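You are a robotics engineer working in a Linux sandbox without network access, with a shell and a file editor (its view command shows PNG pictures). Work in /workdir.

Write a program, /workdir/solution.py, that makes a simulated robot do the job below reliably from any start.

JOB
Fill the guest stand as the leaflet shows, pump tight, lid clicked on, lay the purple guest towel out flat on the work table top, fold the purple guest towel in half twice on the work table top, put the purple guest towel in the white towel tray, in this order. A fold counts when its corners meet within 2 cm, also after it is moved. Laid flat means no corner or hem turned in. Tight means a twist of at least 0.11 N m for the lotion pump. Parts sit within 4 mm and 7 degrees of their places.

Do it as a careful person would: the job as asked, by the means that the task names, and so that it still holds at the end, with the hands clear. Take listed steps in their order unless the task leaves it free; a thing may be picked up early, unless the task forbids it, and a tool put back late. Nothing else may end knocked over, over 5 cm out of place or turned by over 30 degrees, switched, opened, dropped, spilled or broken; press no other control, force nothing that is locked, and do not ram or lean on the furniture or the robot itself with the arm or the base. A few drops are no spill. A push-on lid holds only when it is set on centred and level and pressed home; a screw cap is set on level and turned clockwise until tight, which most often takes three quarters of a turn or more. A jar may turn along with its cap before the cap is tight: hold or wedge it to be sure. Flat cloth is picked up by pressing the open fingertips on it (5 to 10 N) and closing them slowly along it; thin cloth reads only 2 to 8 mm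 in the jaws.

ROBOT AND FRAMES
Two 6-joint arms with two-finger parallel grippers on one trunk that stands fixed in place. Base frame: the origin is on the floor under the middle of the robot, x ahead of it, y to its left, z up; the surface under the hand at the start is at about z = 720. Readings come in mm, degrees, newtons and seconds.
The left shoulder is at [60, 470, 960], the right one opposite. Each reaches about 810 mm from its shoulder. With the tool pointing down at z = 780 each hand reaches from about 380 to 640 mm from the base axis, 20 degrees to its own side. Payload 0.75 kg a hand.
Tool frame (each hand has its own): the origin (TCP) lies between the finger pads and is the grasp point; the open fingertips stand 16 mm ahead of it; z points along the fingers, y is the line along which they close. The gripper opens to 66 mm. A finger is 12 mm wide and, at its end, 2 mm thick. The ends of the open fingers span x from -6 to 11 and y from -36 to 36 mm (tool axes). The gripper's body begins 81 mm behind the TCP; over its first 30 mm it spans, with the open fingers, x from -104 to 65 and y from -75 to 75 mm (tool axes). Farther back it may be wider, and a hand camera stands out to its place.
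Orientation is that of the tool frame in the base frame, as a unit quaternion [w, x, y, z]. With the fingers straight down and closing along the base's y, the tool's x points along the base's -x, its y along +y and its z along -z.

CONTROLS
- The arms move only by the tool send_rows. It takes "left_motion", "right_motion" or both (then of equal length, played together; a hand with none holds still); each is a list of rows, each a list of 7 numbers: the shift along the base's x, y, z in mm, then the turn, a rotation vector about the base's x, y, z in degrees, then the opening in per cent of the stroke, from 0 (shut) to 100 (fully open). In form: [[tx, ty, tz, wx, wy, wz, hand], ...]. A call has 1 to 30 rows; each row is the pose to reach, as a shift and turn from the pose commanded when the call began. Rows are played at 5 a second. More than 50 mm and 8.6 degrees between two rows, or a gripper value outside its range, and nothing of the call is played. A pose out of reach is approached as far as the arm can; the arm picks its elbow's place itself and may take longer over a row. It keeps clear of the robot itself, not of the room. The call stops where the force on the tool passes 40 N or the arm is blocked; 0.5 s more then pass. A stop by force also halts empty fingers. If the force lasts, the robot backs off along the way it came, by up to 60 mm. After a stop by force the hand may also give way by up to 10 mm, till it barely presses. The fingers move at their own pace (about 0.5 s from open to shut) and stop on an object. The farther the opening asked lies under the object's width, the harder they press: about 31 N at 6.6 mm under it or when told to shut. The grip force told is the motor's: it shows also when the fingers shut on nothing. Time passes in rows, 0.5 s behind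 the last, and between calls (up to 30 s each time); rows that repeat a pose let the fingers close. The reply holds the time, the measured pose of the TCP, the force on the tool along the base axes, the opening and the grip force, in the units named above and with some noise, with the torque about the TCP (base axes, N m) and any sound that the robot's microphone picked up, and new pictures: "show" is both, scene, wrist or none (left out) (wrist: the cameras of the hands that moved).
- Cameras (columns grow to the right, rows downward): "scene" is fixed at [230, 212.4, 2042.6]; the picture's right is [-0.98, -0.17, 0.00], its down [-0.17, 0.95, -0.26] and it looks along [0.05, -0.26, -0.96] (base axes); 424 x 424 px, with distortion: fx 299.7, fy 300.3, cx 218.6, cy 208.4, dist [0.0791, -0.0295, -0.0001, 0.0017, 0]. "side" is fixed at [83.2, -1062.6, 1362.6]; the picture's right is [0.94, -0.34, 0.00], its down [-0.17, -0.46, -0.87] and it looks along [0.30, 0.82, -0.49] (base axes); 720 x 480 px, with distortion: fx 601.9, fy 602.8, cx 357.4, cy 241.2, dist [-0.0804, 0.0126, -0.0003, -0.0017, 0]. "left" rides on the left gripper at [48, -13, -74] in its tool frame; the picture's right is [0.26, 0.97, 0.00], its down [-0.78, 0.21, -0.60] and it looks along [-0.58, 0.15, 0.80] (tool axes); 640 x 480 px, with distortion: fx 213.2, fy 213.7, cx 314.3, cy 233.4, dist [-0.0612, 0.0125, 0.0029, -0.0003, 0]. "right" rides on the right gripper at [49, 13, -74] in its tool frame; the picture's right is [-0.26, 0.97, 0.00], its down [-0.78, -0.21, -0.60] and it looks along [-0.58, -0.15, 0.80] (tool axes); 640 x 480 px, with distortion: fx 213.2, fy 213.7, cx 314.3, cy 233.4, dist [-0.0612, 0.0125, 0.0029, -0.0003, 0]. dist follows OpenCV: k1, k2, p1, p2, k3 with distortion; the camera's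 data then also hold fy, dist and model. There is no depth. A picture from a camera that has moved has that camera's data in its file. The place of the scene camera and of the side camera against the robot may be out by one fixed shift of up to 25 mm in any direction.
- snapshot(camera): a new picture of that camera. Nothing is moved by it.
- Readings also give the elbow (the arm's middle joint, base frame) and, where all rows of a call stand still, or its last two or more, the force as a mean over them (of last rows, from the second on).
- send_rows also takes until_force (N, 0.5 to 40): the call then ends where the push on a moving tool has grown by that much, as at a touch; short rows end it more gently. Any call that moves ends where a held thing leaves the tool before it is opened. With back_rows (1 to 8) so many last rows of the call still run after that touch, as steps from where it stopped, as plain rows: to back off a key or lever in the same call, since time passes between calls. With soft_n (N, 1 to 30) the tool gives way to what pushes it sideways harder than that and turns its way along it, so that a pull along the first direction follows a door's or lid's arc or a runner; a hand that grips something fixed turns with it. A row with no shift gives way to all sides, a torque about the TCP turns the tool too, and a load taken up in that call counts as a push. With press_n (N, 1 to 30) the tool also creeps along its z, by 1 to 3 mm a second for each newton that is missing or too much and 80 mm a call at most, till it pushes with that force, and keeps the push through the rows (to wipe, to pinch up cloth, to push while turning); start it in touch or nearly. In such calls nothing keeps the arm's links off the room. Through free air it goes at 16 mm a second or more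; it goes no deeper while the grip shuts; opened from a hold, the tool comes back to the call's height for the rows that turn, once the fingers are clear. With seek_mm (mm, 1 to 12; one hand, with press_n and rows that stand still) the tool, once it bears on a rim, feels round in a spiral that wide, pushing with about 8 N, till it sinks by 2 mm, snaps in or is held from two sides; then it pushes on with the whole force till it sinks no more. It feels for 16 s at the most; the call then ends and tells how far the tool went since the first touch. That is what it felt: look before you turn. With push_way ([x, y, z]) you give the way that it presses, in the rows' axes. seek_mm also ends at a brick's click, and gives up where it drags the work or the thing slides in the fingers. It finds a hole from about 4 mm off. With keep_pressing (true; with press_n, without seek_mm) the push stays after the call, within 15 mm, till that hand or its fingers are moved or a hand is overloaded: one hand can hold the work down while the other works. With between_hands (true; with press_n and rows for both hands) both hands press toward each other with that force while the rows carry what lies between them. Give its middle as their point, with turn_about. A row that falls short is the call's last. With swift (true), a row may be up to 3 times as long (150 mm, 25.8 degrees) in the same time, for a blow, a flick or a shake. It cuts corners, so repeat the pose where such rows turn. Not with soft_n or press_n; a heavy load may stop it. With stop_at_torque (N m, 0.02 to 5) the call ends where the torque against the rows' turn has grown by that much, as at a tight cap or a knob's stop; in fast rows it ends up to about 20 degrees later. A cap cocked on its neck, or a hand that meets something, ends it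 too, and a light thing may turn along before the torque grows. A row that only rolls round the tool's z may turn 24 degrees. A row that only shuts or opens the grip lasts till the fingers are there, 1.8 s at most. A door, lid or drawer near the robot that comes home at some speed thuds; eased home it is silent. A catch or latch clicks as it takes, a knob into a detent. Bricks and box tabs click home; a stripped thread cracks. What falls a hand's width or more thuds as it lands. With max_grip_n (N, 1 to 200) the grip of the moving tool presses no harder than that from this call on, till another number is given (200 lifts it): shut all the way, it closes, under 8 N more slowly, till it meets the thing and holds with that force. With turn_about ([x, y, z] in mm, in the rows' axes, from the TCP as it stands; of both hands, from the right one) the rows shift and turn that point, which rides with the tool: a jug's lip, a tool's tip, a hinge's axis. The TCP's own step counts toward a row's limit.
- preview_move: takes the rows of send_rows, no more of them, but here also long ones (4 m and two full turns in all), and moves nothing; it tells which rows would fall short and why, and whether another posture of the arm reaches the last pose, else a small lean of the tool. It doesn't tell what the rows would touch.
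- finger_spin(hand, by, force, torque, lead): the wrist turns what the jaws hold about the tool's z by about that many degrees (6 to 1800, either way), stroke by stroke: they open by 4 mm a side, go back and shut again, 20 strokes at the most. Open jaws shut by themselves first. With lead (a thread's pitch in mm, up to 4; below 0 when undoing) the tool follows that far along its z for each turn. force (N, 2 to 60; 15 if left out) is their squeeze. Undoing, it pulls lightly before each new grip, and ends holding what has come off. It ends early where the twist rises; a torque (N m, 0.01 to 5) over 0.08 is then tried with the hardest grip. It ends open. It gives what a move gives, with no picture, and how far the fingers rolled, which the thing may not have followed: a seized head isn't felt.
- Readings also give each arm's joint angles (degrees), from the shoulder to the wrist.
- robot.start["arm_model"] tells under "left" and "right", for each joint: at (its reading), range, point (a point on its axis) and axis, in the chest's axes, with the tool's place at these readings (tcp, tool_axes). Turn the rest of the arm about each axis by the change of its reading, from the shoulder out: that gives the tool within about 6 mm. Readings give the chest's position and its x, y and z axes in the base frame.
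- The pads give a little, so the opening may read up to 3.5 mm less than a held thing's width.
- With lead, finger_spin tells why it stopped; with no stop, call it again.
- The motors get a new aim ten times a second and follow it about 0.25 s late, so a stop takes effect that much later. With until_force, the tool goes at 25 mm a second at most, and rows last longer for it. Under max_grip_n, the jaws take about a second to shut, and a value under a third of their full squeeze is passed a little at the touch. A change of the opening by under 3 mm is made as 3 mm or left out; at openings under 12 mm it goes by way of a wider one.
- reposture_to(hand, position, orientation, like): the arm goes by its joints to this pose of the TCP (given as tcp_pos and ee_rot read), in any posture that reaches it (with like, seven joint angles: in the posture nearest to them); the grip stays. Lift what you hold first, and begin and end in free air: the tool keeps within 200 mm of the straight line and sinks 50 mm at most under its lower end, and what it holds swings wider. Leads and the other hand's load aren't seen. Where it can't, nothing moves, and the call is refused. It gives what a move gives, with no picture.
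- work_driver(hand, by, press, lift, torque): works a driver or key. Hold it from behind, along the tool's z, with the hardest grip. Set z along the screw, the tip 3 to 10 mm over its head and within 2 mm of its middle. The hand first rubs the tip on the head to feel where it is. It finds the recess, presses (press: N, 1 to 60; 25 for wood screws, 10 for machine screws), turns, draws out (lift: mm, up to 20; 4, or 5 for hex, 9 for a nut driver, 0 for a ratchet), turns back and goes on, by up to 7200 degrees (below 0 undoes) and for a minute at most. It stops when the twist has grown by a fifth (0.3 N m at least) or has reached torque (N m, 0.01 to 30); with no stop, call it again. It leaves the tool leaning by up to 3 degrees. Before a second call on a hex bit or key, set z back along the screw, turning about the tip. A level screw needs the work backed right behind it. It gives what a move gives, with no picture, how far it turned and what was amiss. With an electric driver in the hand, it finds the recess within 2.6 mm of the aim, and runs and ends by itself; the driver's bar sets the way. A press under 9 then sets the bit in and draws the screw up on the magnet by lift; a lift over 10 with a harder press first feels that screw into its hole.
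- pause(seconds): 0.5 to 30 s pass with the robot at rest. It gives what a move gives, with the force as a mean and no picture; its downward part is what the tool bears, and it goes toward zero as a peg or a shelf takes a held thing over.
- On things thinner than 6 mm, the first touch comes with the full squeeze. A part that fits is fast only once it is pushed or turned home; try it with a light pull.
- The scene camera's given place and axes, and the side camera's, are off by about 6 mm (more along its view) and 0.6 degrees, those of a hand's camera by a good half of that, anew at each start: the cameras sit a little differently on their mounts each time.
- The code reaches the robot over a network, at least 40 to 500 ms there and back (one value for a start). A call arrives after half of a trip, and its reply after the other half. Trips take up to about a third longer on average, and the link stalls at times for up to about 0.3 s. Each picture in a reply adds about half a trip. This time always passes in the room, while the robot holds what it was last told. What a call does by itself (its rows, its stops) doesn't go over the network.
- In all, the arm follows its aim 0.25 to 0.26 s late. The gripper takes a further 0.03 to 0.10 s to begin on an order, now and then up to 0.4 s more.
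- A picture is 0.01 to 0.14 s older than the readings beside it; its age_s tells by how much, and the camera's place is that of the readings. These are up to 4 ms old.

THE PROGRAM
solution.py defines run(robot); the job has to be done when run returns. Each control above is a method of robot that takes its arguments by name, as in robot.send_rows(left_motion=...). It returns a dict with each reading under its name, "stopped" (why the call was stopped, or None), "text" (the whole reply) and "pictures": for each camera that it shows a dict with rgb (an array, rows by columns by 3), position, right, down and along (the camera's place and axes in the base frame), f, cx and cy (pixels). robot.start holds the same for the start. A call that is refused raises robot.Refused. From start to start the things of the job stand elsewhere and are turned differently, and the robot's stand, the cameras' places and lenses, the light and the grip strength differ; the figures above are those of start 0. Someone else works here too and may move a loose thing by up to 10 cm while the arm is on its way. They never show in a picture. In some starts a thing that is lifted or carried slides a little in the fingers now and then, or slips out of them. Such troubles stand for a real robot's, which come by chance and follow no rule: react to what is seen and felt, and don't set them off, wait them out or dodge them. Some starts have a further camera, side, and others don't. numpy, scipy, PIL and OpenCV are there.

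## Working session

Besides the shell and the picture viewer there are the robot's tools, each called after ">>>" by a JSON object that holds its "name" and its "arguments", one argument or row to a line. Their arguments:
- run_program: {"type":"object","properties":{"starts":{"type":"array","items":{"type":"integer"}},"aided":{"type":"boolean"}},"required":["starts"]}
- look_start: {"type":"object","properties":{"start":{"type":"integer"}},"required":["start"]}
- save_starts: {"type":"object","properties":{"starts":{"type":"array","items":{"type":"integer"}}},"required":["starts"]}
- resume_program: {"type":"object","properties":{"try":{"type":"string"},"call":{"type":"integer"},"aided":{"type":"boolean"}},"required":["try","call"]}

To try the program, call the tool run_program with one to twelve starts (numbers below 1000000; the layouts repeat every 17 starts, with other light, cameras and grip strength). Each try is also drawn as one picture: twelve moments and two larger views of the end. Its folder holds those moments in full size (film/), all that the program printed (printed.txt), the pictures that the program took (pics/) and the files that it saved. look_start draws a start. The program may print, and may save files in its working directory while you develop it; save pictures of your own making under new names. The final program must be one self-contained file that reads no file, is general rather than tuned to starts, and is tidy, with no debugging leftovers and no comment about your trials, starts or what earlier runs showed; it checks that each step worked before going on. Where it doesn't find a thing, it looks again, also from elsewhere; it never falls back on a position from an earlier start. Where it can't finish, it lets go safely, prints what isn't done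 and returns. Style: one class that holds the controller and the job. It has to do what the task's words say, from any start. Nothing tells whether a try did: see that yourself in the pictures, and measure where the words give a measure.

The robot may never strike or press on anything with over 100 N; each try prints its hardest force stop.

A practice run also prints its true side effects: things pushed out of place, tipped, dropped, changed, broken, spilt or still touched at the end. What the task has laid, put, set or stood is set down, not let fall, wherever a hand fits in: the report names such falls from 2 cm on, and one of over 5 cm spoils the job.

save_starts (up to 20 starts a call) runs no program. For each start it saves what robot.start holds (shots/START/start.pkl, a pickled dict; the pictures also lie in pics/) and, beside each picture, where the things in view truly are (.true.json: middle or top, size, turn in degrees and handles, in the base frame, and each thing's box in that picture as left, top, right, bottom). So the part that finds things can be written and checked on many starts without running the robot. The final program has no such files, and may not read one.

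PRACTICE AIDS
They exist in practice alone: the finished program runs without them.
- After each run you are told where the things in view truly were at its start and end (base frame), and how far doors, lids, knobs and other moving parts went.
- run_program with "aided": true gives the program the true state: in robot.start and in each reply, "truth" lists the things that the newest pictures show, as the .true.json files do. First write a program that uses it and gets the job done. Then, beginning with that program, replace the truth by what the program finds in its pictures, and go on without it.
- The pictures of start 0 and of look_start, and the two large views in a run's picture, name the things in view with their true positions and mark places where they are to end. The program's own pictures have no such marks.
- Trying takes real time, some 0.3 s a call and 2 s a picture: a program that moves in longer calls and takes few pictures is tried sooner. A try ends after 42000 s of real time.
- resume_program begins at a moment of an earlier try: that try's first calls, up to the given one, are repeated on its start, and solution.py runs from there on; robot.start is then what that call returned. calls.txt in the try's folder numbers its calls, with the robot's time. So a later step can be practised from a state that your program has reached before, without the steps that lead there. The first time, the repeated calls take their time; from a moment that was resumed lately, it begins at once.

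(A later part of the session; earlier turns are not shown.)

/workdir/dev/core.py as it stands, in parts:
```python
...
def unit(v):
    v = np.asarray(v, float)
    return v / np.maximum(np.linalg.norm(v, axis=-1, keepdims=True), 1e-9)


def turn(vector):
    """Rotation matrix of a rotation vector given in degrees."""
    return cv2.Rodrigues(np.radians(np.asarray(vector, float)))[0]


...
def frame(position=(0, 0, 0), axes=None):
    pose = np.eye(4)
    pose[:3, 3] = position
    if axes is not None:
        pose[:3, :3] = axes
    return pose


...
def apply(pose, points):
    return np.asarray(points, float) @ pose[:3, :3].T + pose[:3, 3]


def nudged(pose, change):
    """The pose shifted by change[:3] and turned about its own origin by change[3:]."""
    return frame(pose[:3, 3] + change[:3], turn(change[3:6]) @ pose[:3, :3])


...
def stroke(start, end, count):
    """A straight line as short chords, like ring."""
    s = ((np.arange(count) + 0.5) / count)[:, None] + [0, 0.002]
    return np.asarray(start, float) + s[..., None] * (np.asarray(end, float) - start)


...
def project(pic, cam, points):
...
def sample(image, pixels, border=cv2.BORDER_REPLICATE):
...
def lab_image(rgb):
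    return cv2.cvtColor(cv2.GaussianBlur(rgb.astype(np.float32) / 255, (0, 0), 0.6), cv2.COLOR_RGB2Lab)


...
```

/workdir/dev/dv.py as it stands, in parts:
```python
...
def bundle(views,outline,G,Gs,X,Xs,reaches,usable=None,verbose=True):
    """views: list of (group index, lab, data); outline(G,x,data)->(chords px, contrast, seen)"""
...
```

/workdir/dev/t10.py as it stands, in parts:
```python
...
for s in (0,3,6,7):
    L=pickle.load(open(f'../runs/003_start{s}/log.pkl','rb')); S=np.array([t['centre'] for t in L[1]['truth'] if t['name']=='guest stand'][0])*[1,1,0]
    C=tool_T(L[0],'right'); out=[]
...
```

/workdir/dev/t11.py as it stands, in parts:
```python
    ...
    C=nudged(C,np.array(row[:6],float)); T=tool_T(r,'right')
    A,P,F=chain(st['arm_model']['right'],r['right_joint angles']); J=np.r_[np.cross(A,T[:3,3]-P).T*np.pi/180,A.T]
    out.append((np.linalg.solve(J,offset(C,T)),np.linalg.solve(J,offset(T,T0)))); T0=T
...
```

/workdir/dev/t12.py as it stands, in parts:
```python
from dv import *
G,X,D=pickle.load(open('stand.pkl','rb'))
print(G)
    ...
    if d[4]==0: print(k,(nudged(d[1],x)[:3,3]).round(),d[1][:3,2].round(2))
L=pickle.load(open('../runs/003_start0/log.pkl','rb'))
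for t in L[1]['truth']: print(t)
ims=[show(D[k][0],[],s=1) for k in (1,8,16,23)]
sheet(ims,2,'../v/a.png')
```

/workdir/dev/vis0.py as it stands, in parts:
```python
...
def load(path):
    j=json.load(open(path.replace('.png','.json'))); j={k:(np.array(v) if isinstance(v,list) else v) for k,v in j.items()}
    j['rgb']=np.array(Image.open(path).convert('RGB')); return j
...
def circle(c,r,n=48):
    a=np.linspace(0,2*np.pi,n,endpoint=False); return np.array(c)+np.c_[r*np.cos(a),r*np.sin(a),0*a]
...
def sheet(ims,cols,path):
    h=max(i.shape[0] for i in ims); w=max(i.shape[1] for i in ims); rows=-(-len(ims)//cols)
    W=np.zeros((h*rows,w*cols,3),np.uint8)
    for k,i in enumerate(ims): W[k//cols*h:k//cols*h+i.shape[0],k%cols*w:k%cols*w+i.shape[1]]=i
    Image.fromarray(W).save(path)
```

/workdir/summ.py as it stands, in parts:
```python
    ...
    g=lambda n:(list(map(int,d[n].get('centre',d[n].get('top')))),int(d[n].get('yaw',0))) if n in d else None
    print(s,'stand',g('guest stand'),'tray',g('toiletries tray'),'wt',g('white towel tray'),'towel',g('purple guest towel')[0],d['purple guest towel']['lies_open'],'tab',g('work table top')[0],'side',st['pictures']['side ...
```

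View /workdir/v/a.png

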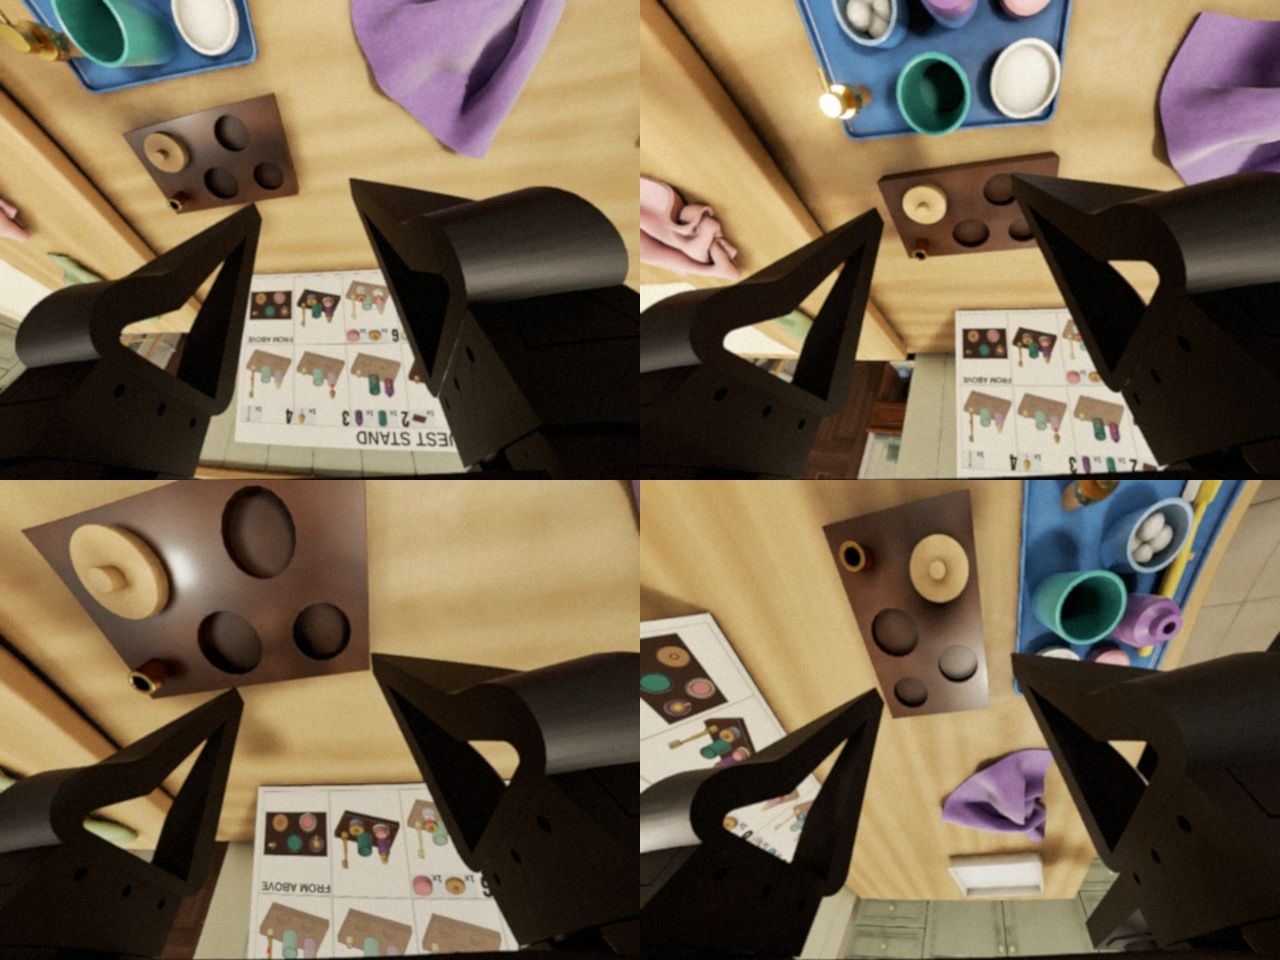

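```bash
cd /workdir/dev; cat > t13.py <<'E'
from dv import *
G,X,D=pickle.load(open('stand.pkl','rb'))
L=pickle.load(open('../runs/003_start0/log.pkl','rb')); T={t['name']:t for t in L[1]['truth']}
ims=[]
for n,ks in (('lotion pump',(9,11,23,26,27,28)),('lotion flask',(10,23,26)),('round soap dish',(8,27)),('round rose soap',(10,)),('cotton wool pot',(10,28)),('guest toothbrush',(10,)),('wooden pot lid',(16,15,19))):
    for k in ks:
        d=D[k]; cam=nudged(d[1],X[k]); p=d[0]; c=np.array(T[n]['centre'])
        # virtual upright camera looking at the thing
        a=unit(c-cam[:3,3]); r=unit(np.cross(a,[0,0,1])); dn=np.cross(a,r); S=50 if 'brush' not in n else 90
        g=np.linspace(-S,S,250); P=c+g[None,:,None]*r+g[:,None,None]*dn
        im=cv2.remap(p['rgb'],project(p,cam,P).astype(np.float32),None,cv2.INTER_CUBIC)
        cv2.putText(im,'%d el%d'%(k,np.degrees(np.arcsin(-a[2]))),(2,12),0,.45,(255,255,255)); ims.append(im)
sheet(ims,6,'../v/a.png')
E
python3 t13.py
```

```text
(no output)
```

View /workdir/v/a.png

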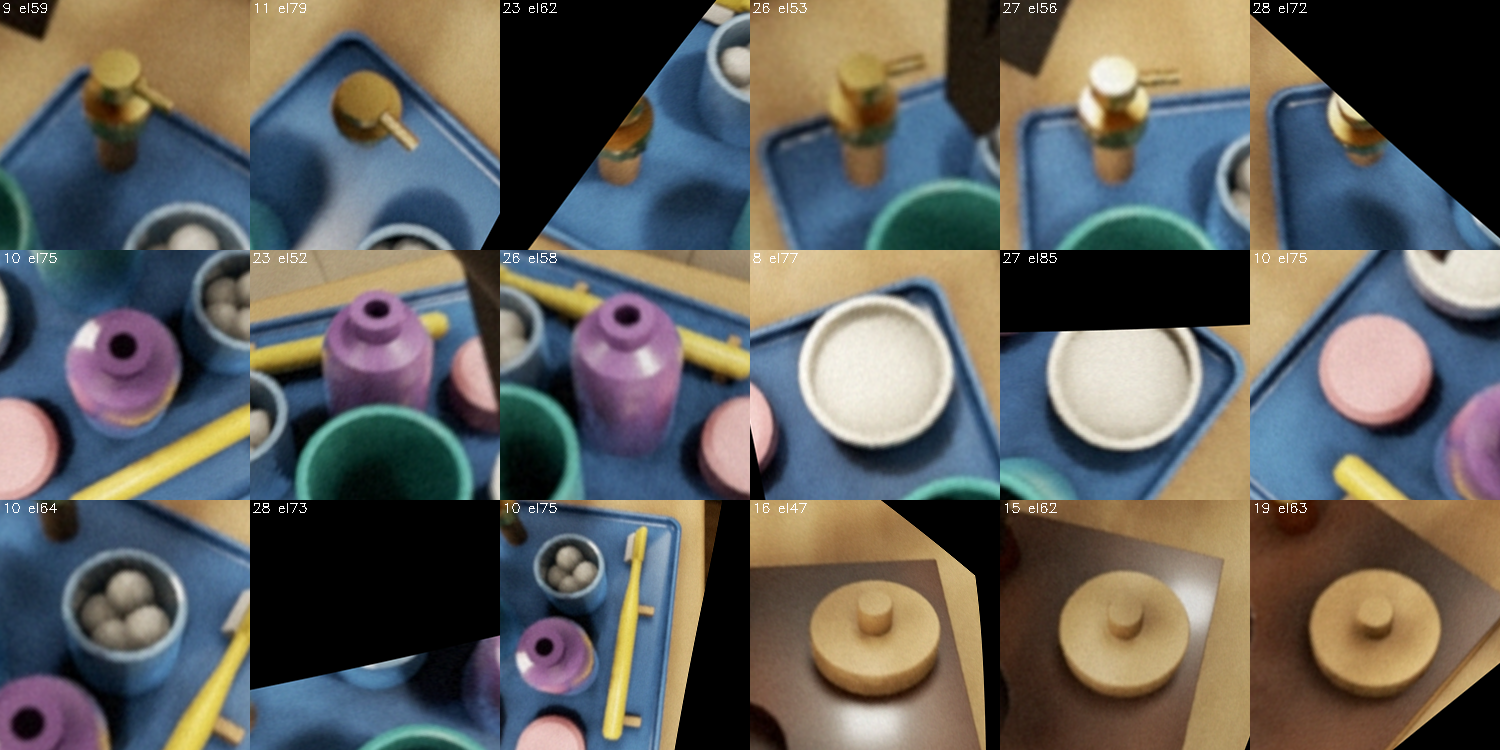

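```bash
cd /workdir/dev; cat > t14.py <<'E'
from dv import *
G,X,D=pickle.load(open('stand.pkl','rb'))
L=pickle.load(open('../runs/003_start0/log.pkl','rb')); T={t['name']:t for t in L[1]['truth']}
# heat maps of edge strength over (distance from tray centre, z) for each side of the blue tray
import matplotlib; matplotlib.use('Agg'); import matplotlib.pyplot as plt
fig,ax=plt.subplots(2,4,figsize=(15,6))
t=T['toiletries tray']; F=frame([*t['centre'][:2],720],turn([0,0,t['yaw']+90]))
ims=[]
for k in (7,9,10,11,26,28):
    d=D[k]; cam=nudged(d[1],X[k]); gx=np.arange(-110,110,.55); gy=np.arange(-135,135,.55)
    P=apply(F,np.stack(np.broadcast_arrays(-gx[:,None],-gy[None],12.),-1))
    im=cv2.remap(d[0]['rgb'],project(d[0],cam,P).astype(np.float32),None,cv2.INTER_CUBIC)
    for sx in(-1,1):
        for sy in(-1,1): cv2.circle(im,(int((110+sx*87.5)/.55),int((135+sy*112.5)/.55)),2,(255,0,0),-1)
    ims.append(im)
sheet(ims,3,'../v/a.png')
E
python3 t14.py 2>&1 | tail -3; sed -i '/matplotlib/d;/plt\./d' t14.py; python3 t14.py
```

```text
    import matplotlib; matplotlib.use('Agg'); import matplotlib.pyplot as plt
    ^^^^^^^^^^^^^^^^^
ModuleNotFoundError: No module named 'matplotlib'
```

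View /workdir/v/a.png

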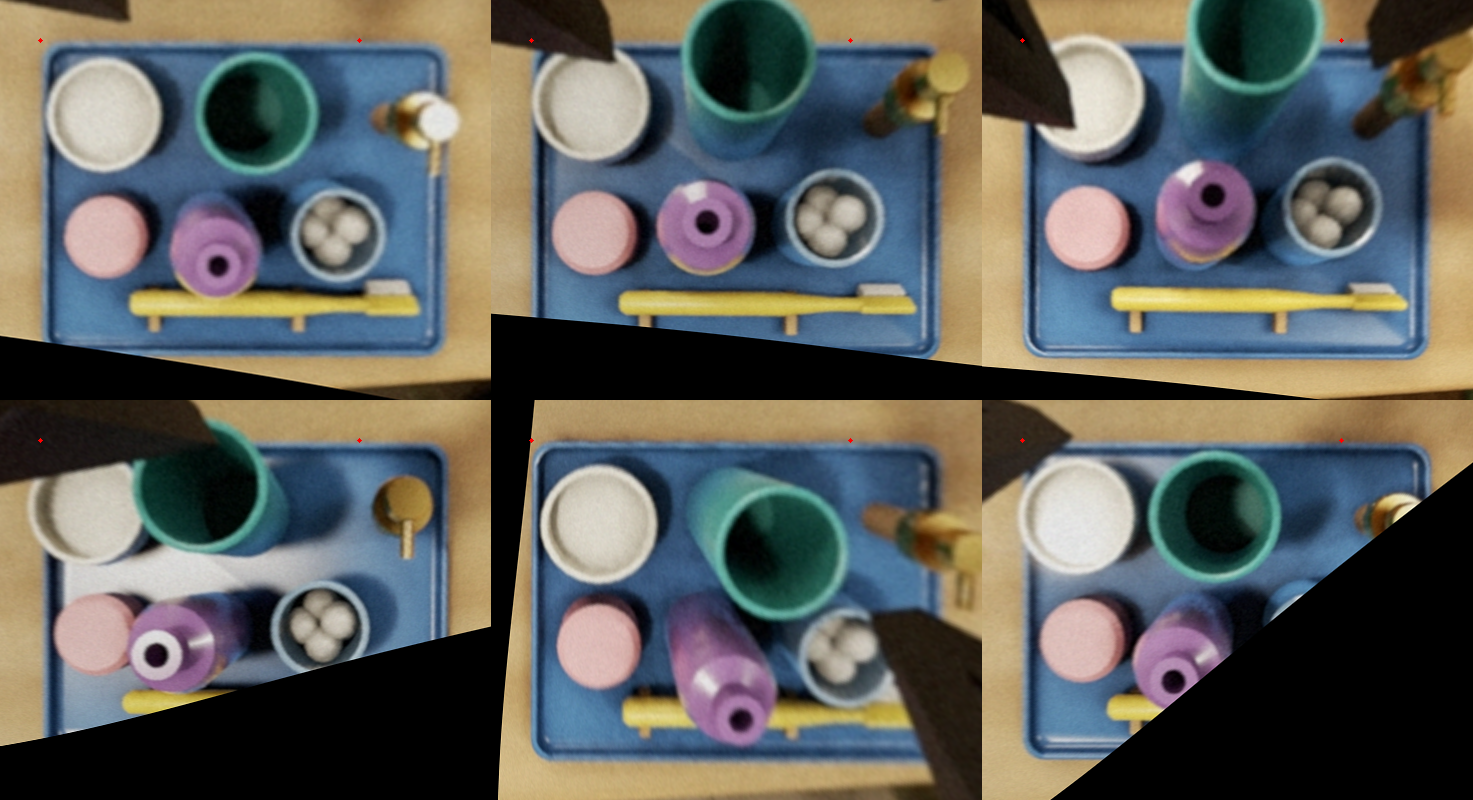

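```bash
cd /workdir/dev; cat > t14.py <<'E'
from dv import *
G,X,D=pickle.load(open('stand.pkl','rb'))
S=(0,3,6,7); TR={}
for s in S:
    L=pickle.load(open(f'../runs/003_start{s}/log.pkl','rb')); TR[s]={t['name']:t for t in L[1]['truth']}
def ol(G,x,d):
    p,cam0,s,mask=d; t=TR[s]['toiletries tray']; i=3+3*S.index(s); F=frame([t['centre'][0]+G[i],t['centre'][1]+G[i+1],720],turn([0,0,t['yaw']+90+G[i+2]]))
    a,b,z=G[:3]; C=[((a,-b+14,z),(a,b-14,z)),((a-14,b,z),(14-a,b,z)),((-a,b-14,z),(-a,14-b,z)),((14-a,-b,z),(a-14,-b,z))]
    P=np.concatenate([stroke(np.array(u),np.array(v),40) for u,v in C]); ch=project(p,nudged(cam0,x),apply(F,P))
    return ch,np.tile([0,.3,1.],(len(P),1)),sample(mask,ch[:,0])==0
V=[]
for k,(x,d) in enumerate(zip(X,D)):
    if k%36 in(6,7,8,9,10,11,12,23,26,27,28,32,34): V.append((len(V),lab_image(d[0]['rgb']),(d[0],nudged(d[1],x),d[4],d[3])))
g,x,sd=bundle(V,ol,np.r_[86,111,12,np.zeros(12)],[5,5,5]+[2]*12,np.zeros((len(V),6)),[.7]*3+[.2]*3,[6,4,3,2,2]); print(sd)
import pickle
st=pickle.load(open('../shots/0/start.pkl','rb')); print(st['arm_model']['left']); print(st['arm_model']['right']['range']); print(st.keys())
E
python3 t14.py; cat ../runs/002_start1/calls.txt | head; tail -c 1500 ../runs/002_start1/printed.txt
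```

```text
6 med 1.14 in 0.43 [ 87.3  112.16  11.38   0.15   0.54  -0.16   0.32   0.19   0.12   0.27   0.23   0.12   0.11  -0.12   0.34]
4 med 0.17 in 0.91 [ 87.5  112.31  11.19   0.07   0.66  -0.18   0.41   0.17   0.13   0.15   0.25   0.17  -0.    -0.23   0.37]
3 med 0.13 in 0.96 [ 87.56 112.36  11.11   0.05   0.68  -0.18   0.45   0.13   0.13   0.09   0.23   0.18  -0.04  -0.29   0.38]
2 med 0.11 in 0.97 [ 87.58 112.4   11.03   0.01   0.68  -0.19   0.43   0.09   0.13   0.02   0.21   0.18  -0.09  -0.32   0.38]
2 med 0.10 in 0.97 [ 87.6  112.41  11.     0.01   0.68  -0.18   0.44   0.08   0.13   0.01   0.21   0.18  -0.08  -0.33   0.39]
[0.16 0.21 0.5  0.31 0.33 0.07 0.3  0.32 0.06 0.3  0.32 0.06 0.31 0.34 0.07]
{'at': [66.62, 49.85, 0.01, 35.14, 0.16, 96.09, 66.29], 'range': [[-175.0, 175.0], [-104.0, 70.0], [0.0, 0.0], [2.0, 178.0], [-175.0, 175.0], [-105.0, 126.0], [-175.0, 175.0]], 'point': [[60.0, 470.0, -48.0], [60.0, 470.0, 0.0], [60.0, 470.0, 0.0], [166.2, 224.3, 147.9], [245.3, 41.4, 165.4], [284.9, -50.0, 174.1], [283.8, -48.3, 69.4]], 'axis': [[0.0, 0.0, -1.0], [0.9179, 0.3969, 0.0], [0.0, 0.0, 0.0], [0.9179, 0.3969, 0.0], [-0.3954, 0.9144, -0.0872], [0.918, 0.3966, -0.0028], [0.0101, -0.0163, 0.9998]], 'slides': [False, False, False, False, False, False, False], 'tcp': [282.9, -46.8, -25.6], 'tool_axes': [[-0.9999, 0.005, 0.0093], [0.0052, 0.9999, 0.0163], [-0.0093, 0.0163, -0.9998]]}
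[[-175.0, 175.0], [-104.0, 70.0], [0.0, 0.0], [2.0, 178.0], [-175.0, 175.0], [-105.0, 126.0], [-175.0, 175.0]]
dict_keys(['stopped', 'text', 'time', 'left_tcp_pos', 'left_ee_rot', 'left_force', 'left_wrist_torque', 'left_opening', 'left_finger_force', 'left_joint angles', 'left_elbow', 'right_tcp_pos', 'right_ee_rot', 'right_force', 'right_wrist_torque', 'right_opening', 'right_finger_force', 'right_joint angles', 'right_elbow', 'chest position', 'chest axes', 'pictures', 'arm_model'])
1 2.8 s send_rows
2 4.5 s send_rows
3 5.5 s send_rows
4 6.5 s send_rows
5 8.0 s send_rows
6 9.0 s send_rows
7 10.0 s send_rows
8 11.6 s send_rows
9 12.7 s send_rows
10 13.7 s send_rows
8 real 0.9 err [-1.5 -0.4 -2. ] [0.  0.2 0. ] F [-5.9, -1.9, -0.7] None
right t 21.8 real 1.2 err [-0.2 -0.2  0.1] [0.  0.2 0. ] F [-5.5, -0.6, 0.1] None
right t 25.3 real 2.6 err [ -1.5   0.4 -10.9] [ 0.7  2.3 -0.3] F [2.0, 0.3, -3.9] None
right t 26.3 real 1.0 err [ 2.6 -0.4  2. ] [0.1 0.2 0.3] F [6.2, 0.3, -1.1] None
right t 27.3 real 1.3 err [0.7 0.2 0.6] [-0.  -0.2 -0.2] F [8.9, 0.4, -1.9] None
right t 33.3 real 3.9 err [-0.3  0.7  8.9] [-0.4  2.8  0.4] F [0.2, -0.3, 1.8] None
right t 34.4 real 0.9 err [-0.1  0.3 -5. ] [-0.2  1.  -0. ] F [6.7, 0.9, -0.8] None
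right t 35.4 real 1.3 err [-0.3  0.4 -4.5] [-0.2  0.3 -0.2] F [9.0, 1.3, -1.1] None
right t 38.4 real 2.1 err [10.3 -1.3 -1. ] [-1.4  1.5 46.8] F [8.4, 1.1, -1.9] None
right t 39.2 real 0.7 err [ 8.9 -2.5 -0.7] [-0.9  1.8 46.1] F [5.1, 1.3, -2.7] None
right t 40.0 real 1.3 err [ 9.  -4.  -0.4] [-0.8  1.7 45.8] F [8.0, 2.0, -2.4] None
right t 45.7 real 3.9 err [ 1.  -0.7  5.4] [-0.1  3.2 -0.6] F [-13.6, -3.1, -2.0] None
right t 46.7 real 0.8 err [ -0.8   0.4 -14.2] [-0.5  1.5  0.1] F [15.1, 4.6, -0.5] None
right t 47.7 real 1.2 err [0.1 0.  0.5] [-0.1 -0.3  0.1] F [16.4, 2.9, -0.7] None
right t 49.6 real 1.9 err [-1.3  3.3 12.3] [ 0.4 -1.1  0.6] F [-9.0, -1.7, 0.2] None
right t 52.2 real 2.7 err [-0.9 -6.8 -8.8] [-1.1  0.3 -0.3] F [5.4, 2.7, -3.5] None
right t 55.8 real 2.7 err [-0.6  1.5  7.2] [ 0.6  2.5 -0.3] F [-3.6, -2.3, -1.1] None
right t 57.5 real 1.5 err [ 1.9 -0.1 -2.6] [0.2 0.4 0.5] F [8.5, 4.1, -0.9] None
```

```bash
cd /workdir/dev; df -h /workdir | tail -1; ls ../runs/003_start0/pics | head -6; cat ../runs/003_start0/pics/$(ls ../runs/003_start0/pics | grep json | head -1); cat t6.py | head -30
cat > t15.py <<'E'
from dv import *
ims=[]
for s in (0,1,2,3,4,5):
    st=pickle.load(open(f'../shots/{s}/start.pkl','rb')); ims.append(cv2.resize(st['pictures']['left']['rgb'],None,fx=.75,fy=.75,interpolation=cv2.INTER_AREA))
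sheet(ims,3,'../v/a.png')
E
python3 t15.py
```

```text
/dev/vda        252G  1.9G   80G   3% /
000_left.json
000_left.png
000_right.json
000_right.png
000_scene.json
000_scene.png
{"position": [235.8, -60.5, 1008.8], "right": [-0.2518, 0.9676, 0.0175], "down": [0.7812, 0.1925, 0.5939], "along": [0.5712, 0.1631, -0.8044], "f": 213.2, "cx": 314.3, "cy": 233.4, "fy": 213.7, "dist": [-0.0612, 0.0125, 0.0029, -0.0003, 0], "model": "radial", "age_s": 0.03}from dv import *
G=np.array([10,0,12.5, 0,0,13.5, -9.5,0, 19,17, 1.5,0.])
def fingers(G,op):
    out=[]
    for s in(-1,1):
        m=lambda p:np.array([p[0],s*(op/2+p[1]),p[2]])
        A,B,C,A2,D=m(G[0:3]),m(G[3:6]),m((G[6],G[7],-55)),m((G[0],G[10],G[2])),m((G[8],G[9],-30))
        for a,b,n in((A2+(D-A2)*.8,A2+(D-A2)*.04,30),(A+(B-A)*.12,A+(B-A)*.88,8),(B+(C-B)*.03,B+(C-B)*.8,30)):
            out.append(stroke(a,b,n) if s<0 else stroke(b,a,n))
    return np.concatenate(out)
views=[]
for s in range(17):
    st=pickle.load(open(f'../shots/{s}/start.pkl','rb'))
    for h in('left','right'): views.append((s,h,[st]))
for s in(0,3,6,7):
    L=pickle.load(open(f'../runs/003_start{s}/log.pkl','rb')); R=[r for r in L if 'right' in r['pictures']]
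    views[2*s+1][2].extend([R[1],R[2],R[3],R[5]])
V=[];X=np.zeros((34,6))
def us(x,ch): return np.ones(len(ch),bool),np.tile([-1.,0,0],(len(ch),1))
for i,(s,h,rs) in enumerate(views):
    M=inverse(tool_T(rs[0],h))@camera_pose(rs[0]['pictures'][h])
    for r in rs: V.append((i,lab_image(r['pictures'][h]['rgb']),(r['pictures'][h],r[h+'_opening'],M)))
    p=rs[0]['pictures'][h]; F=fingers(G,66)
    X[i]=fit_edges(lab_image(p['rgb']),lambda x:project(p,nudged(M,x),F),us,np.zeros(6),[3]*3+[.4]*3,[24,14,8])[0]
def ol(G,x,d):
    ch=project(d[0],nudged(d[2],x),fingers(G,d[1])); return ch,np.tile([-1.,0,0],(len(ch),1)),np.ones(len(ch),bool)
G,X,sd=bundle(V,ol,G,[10]*12,X,[2.2]*3+[.25]*3,[12,10,8,6,4,3,2,2,1.5,1.5]); print(sd)
print(X[0::2].mean(0),X[0::2].std(0));print(X[1::2].mean(0),X[1::2].std(0))
ims=[]
for k in (1,3,11,2,22,30):
```

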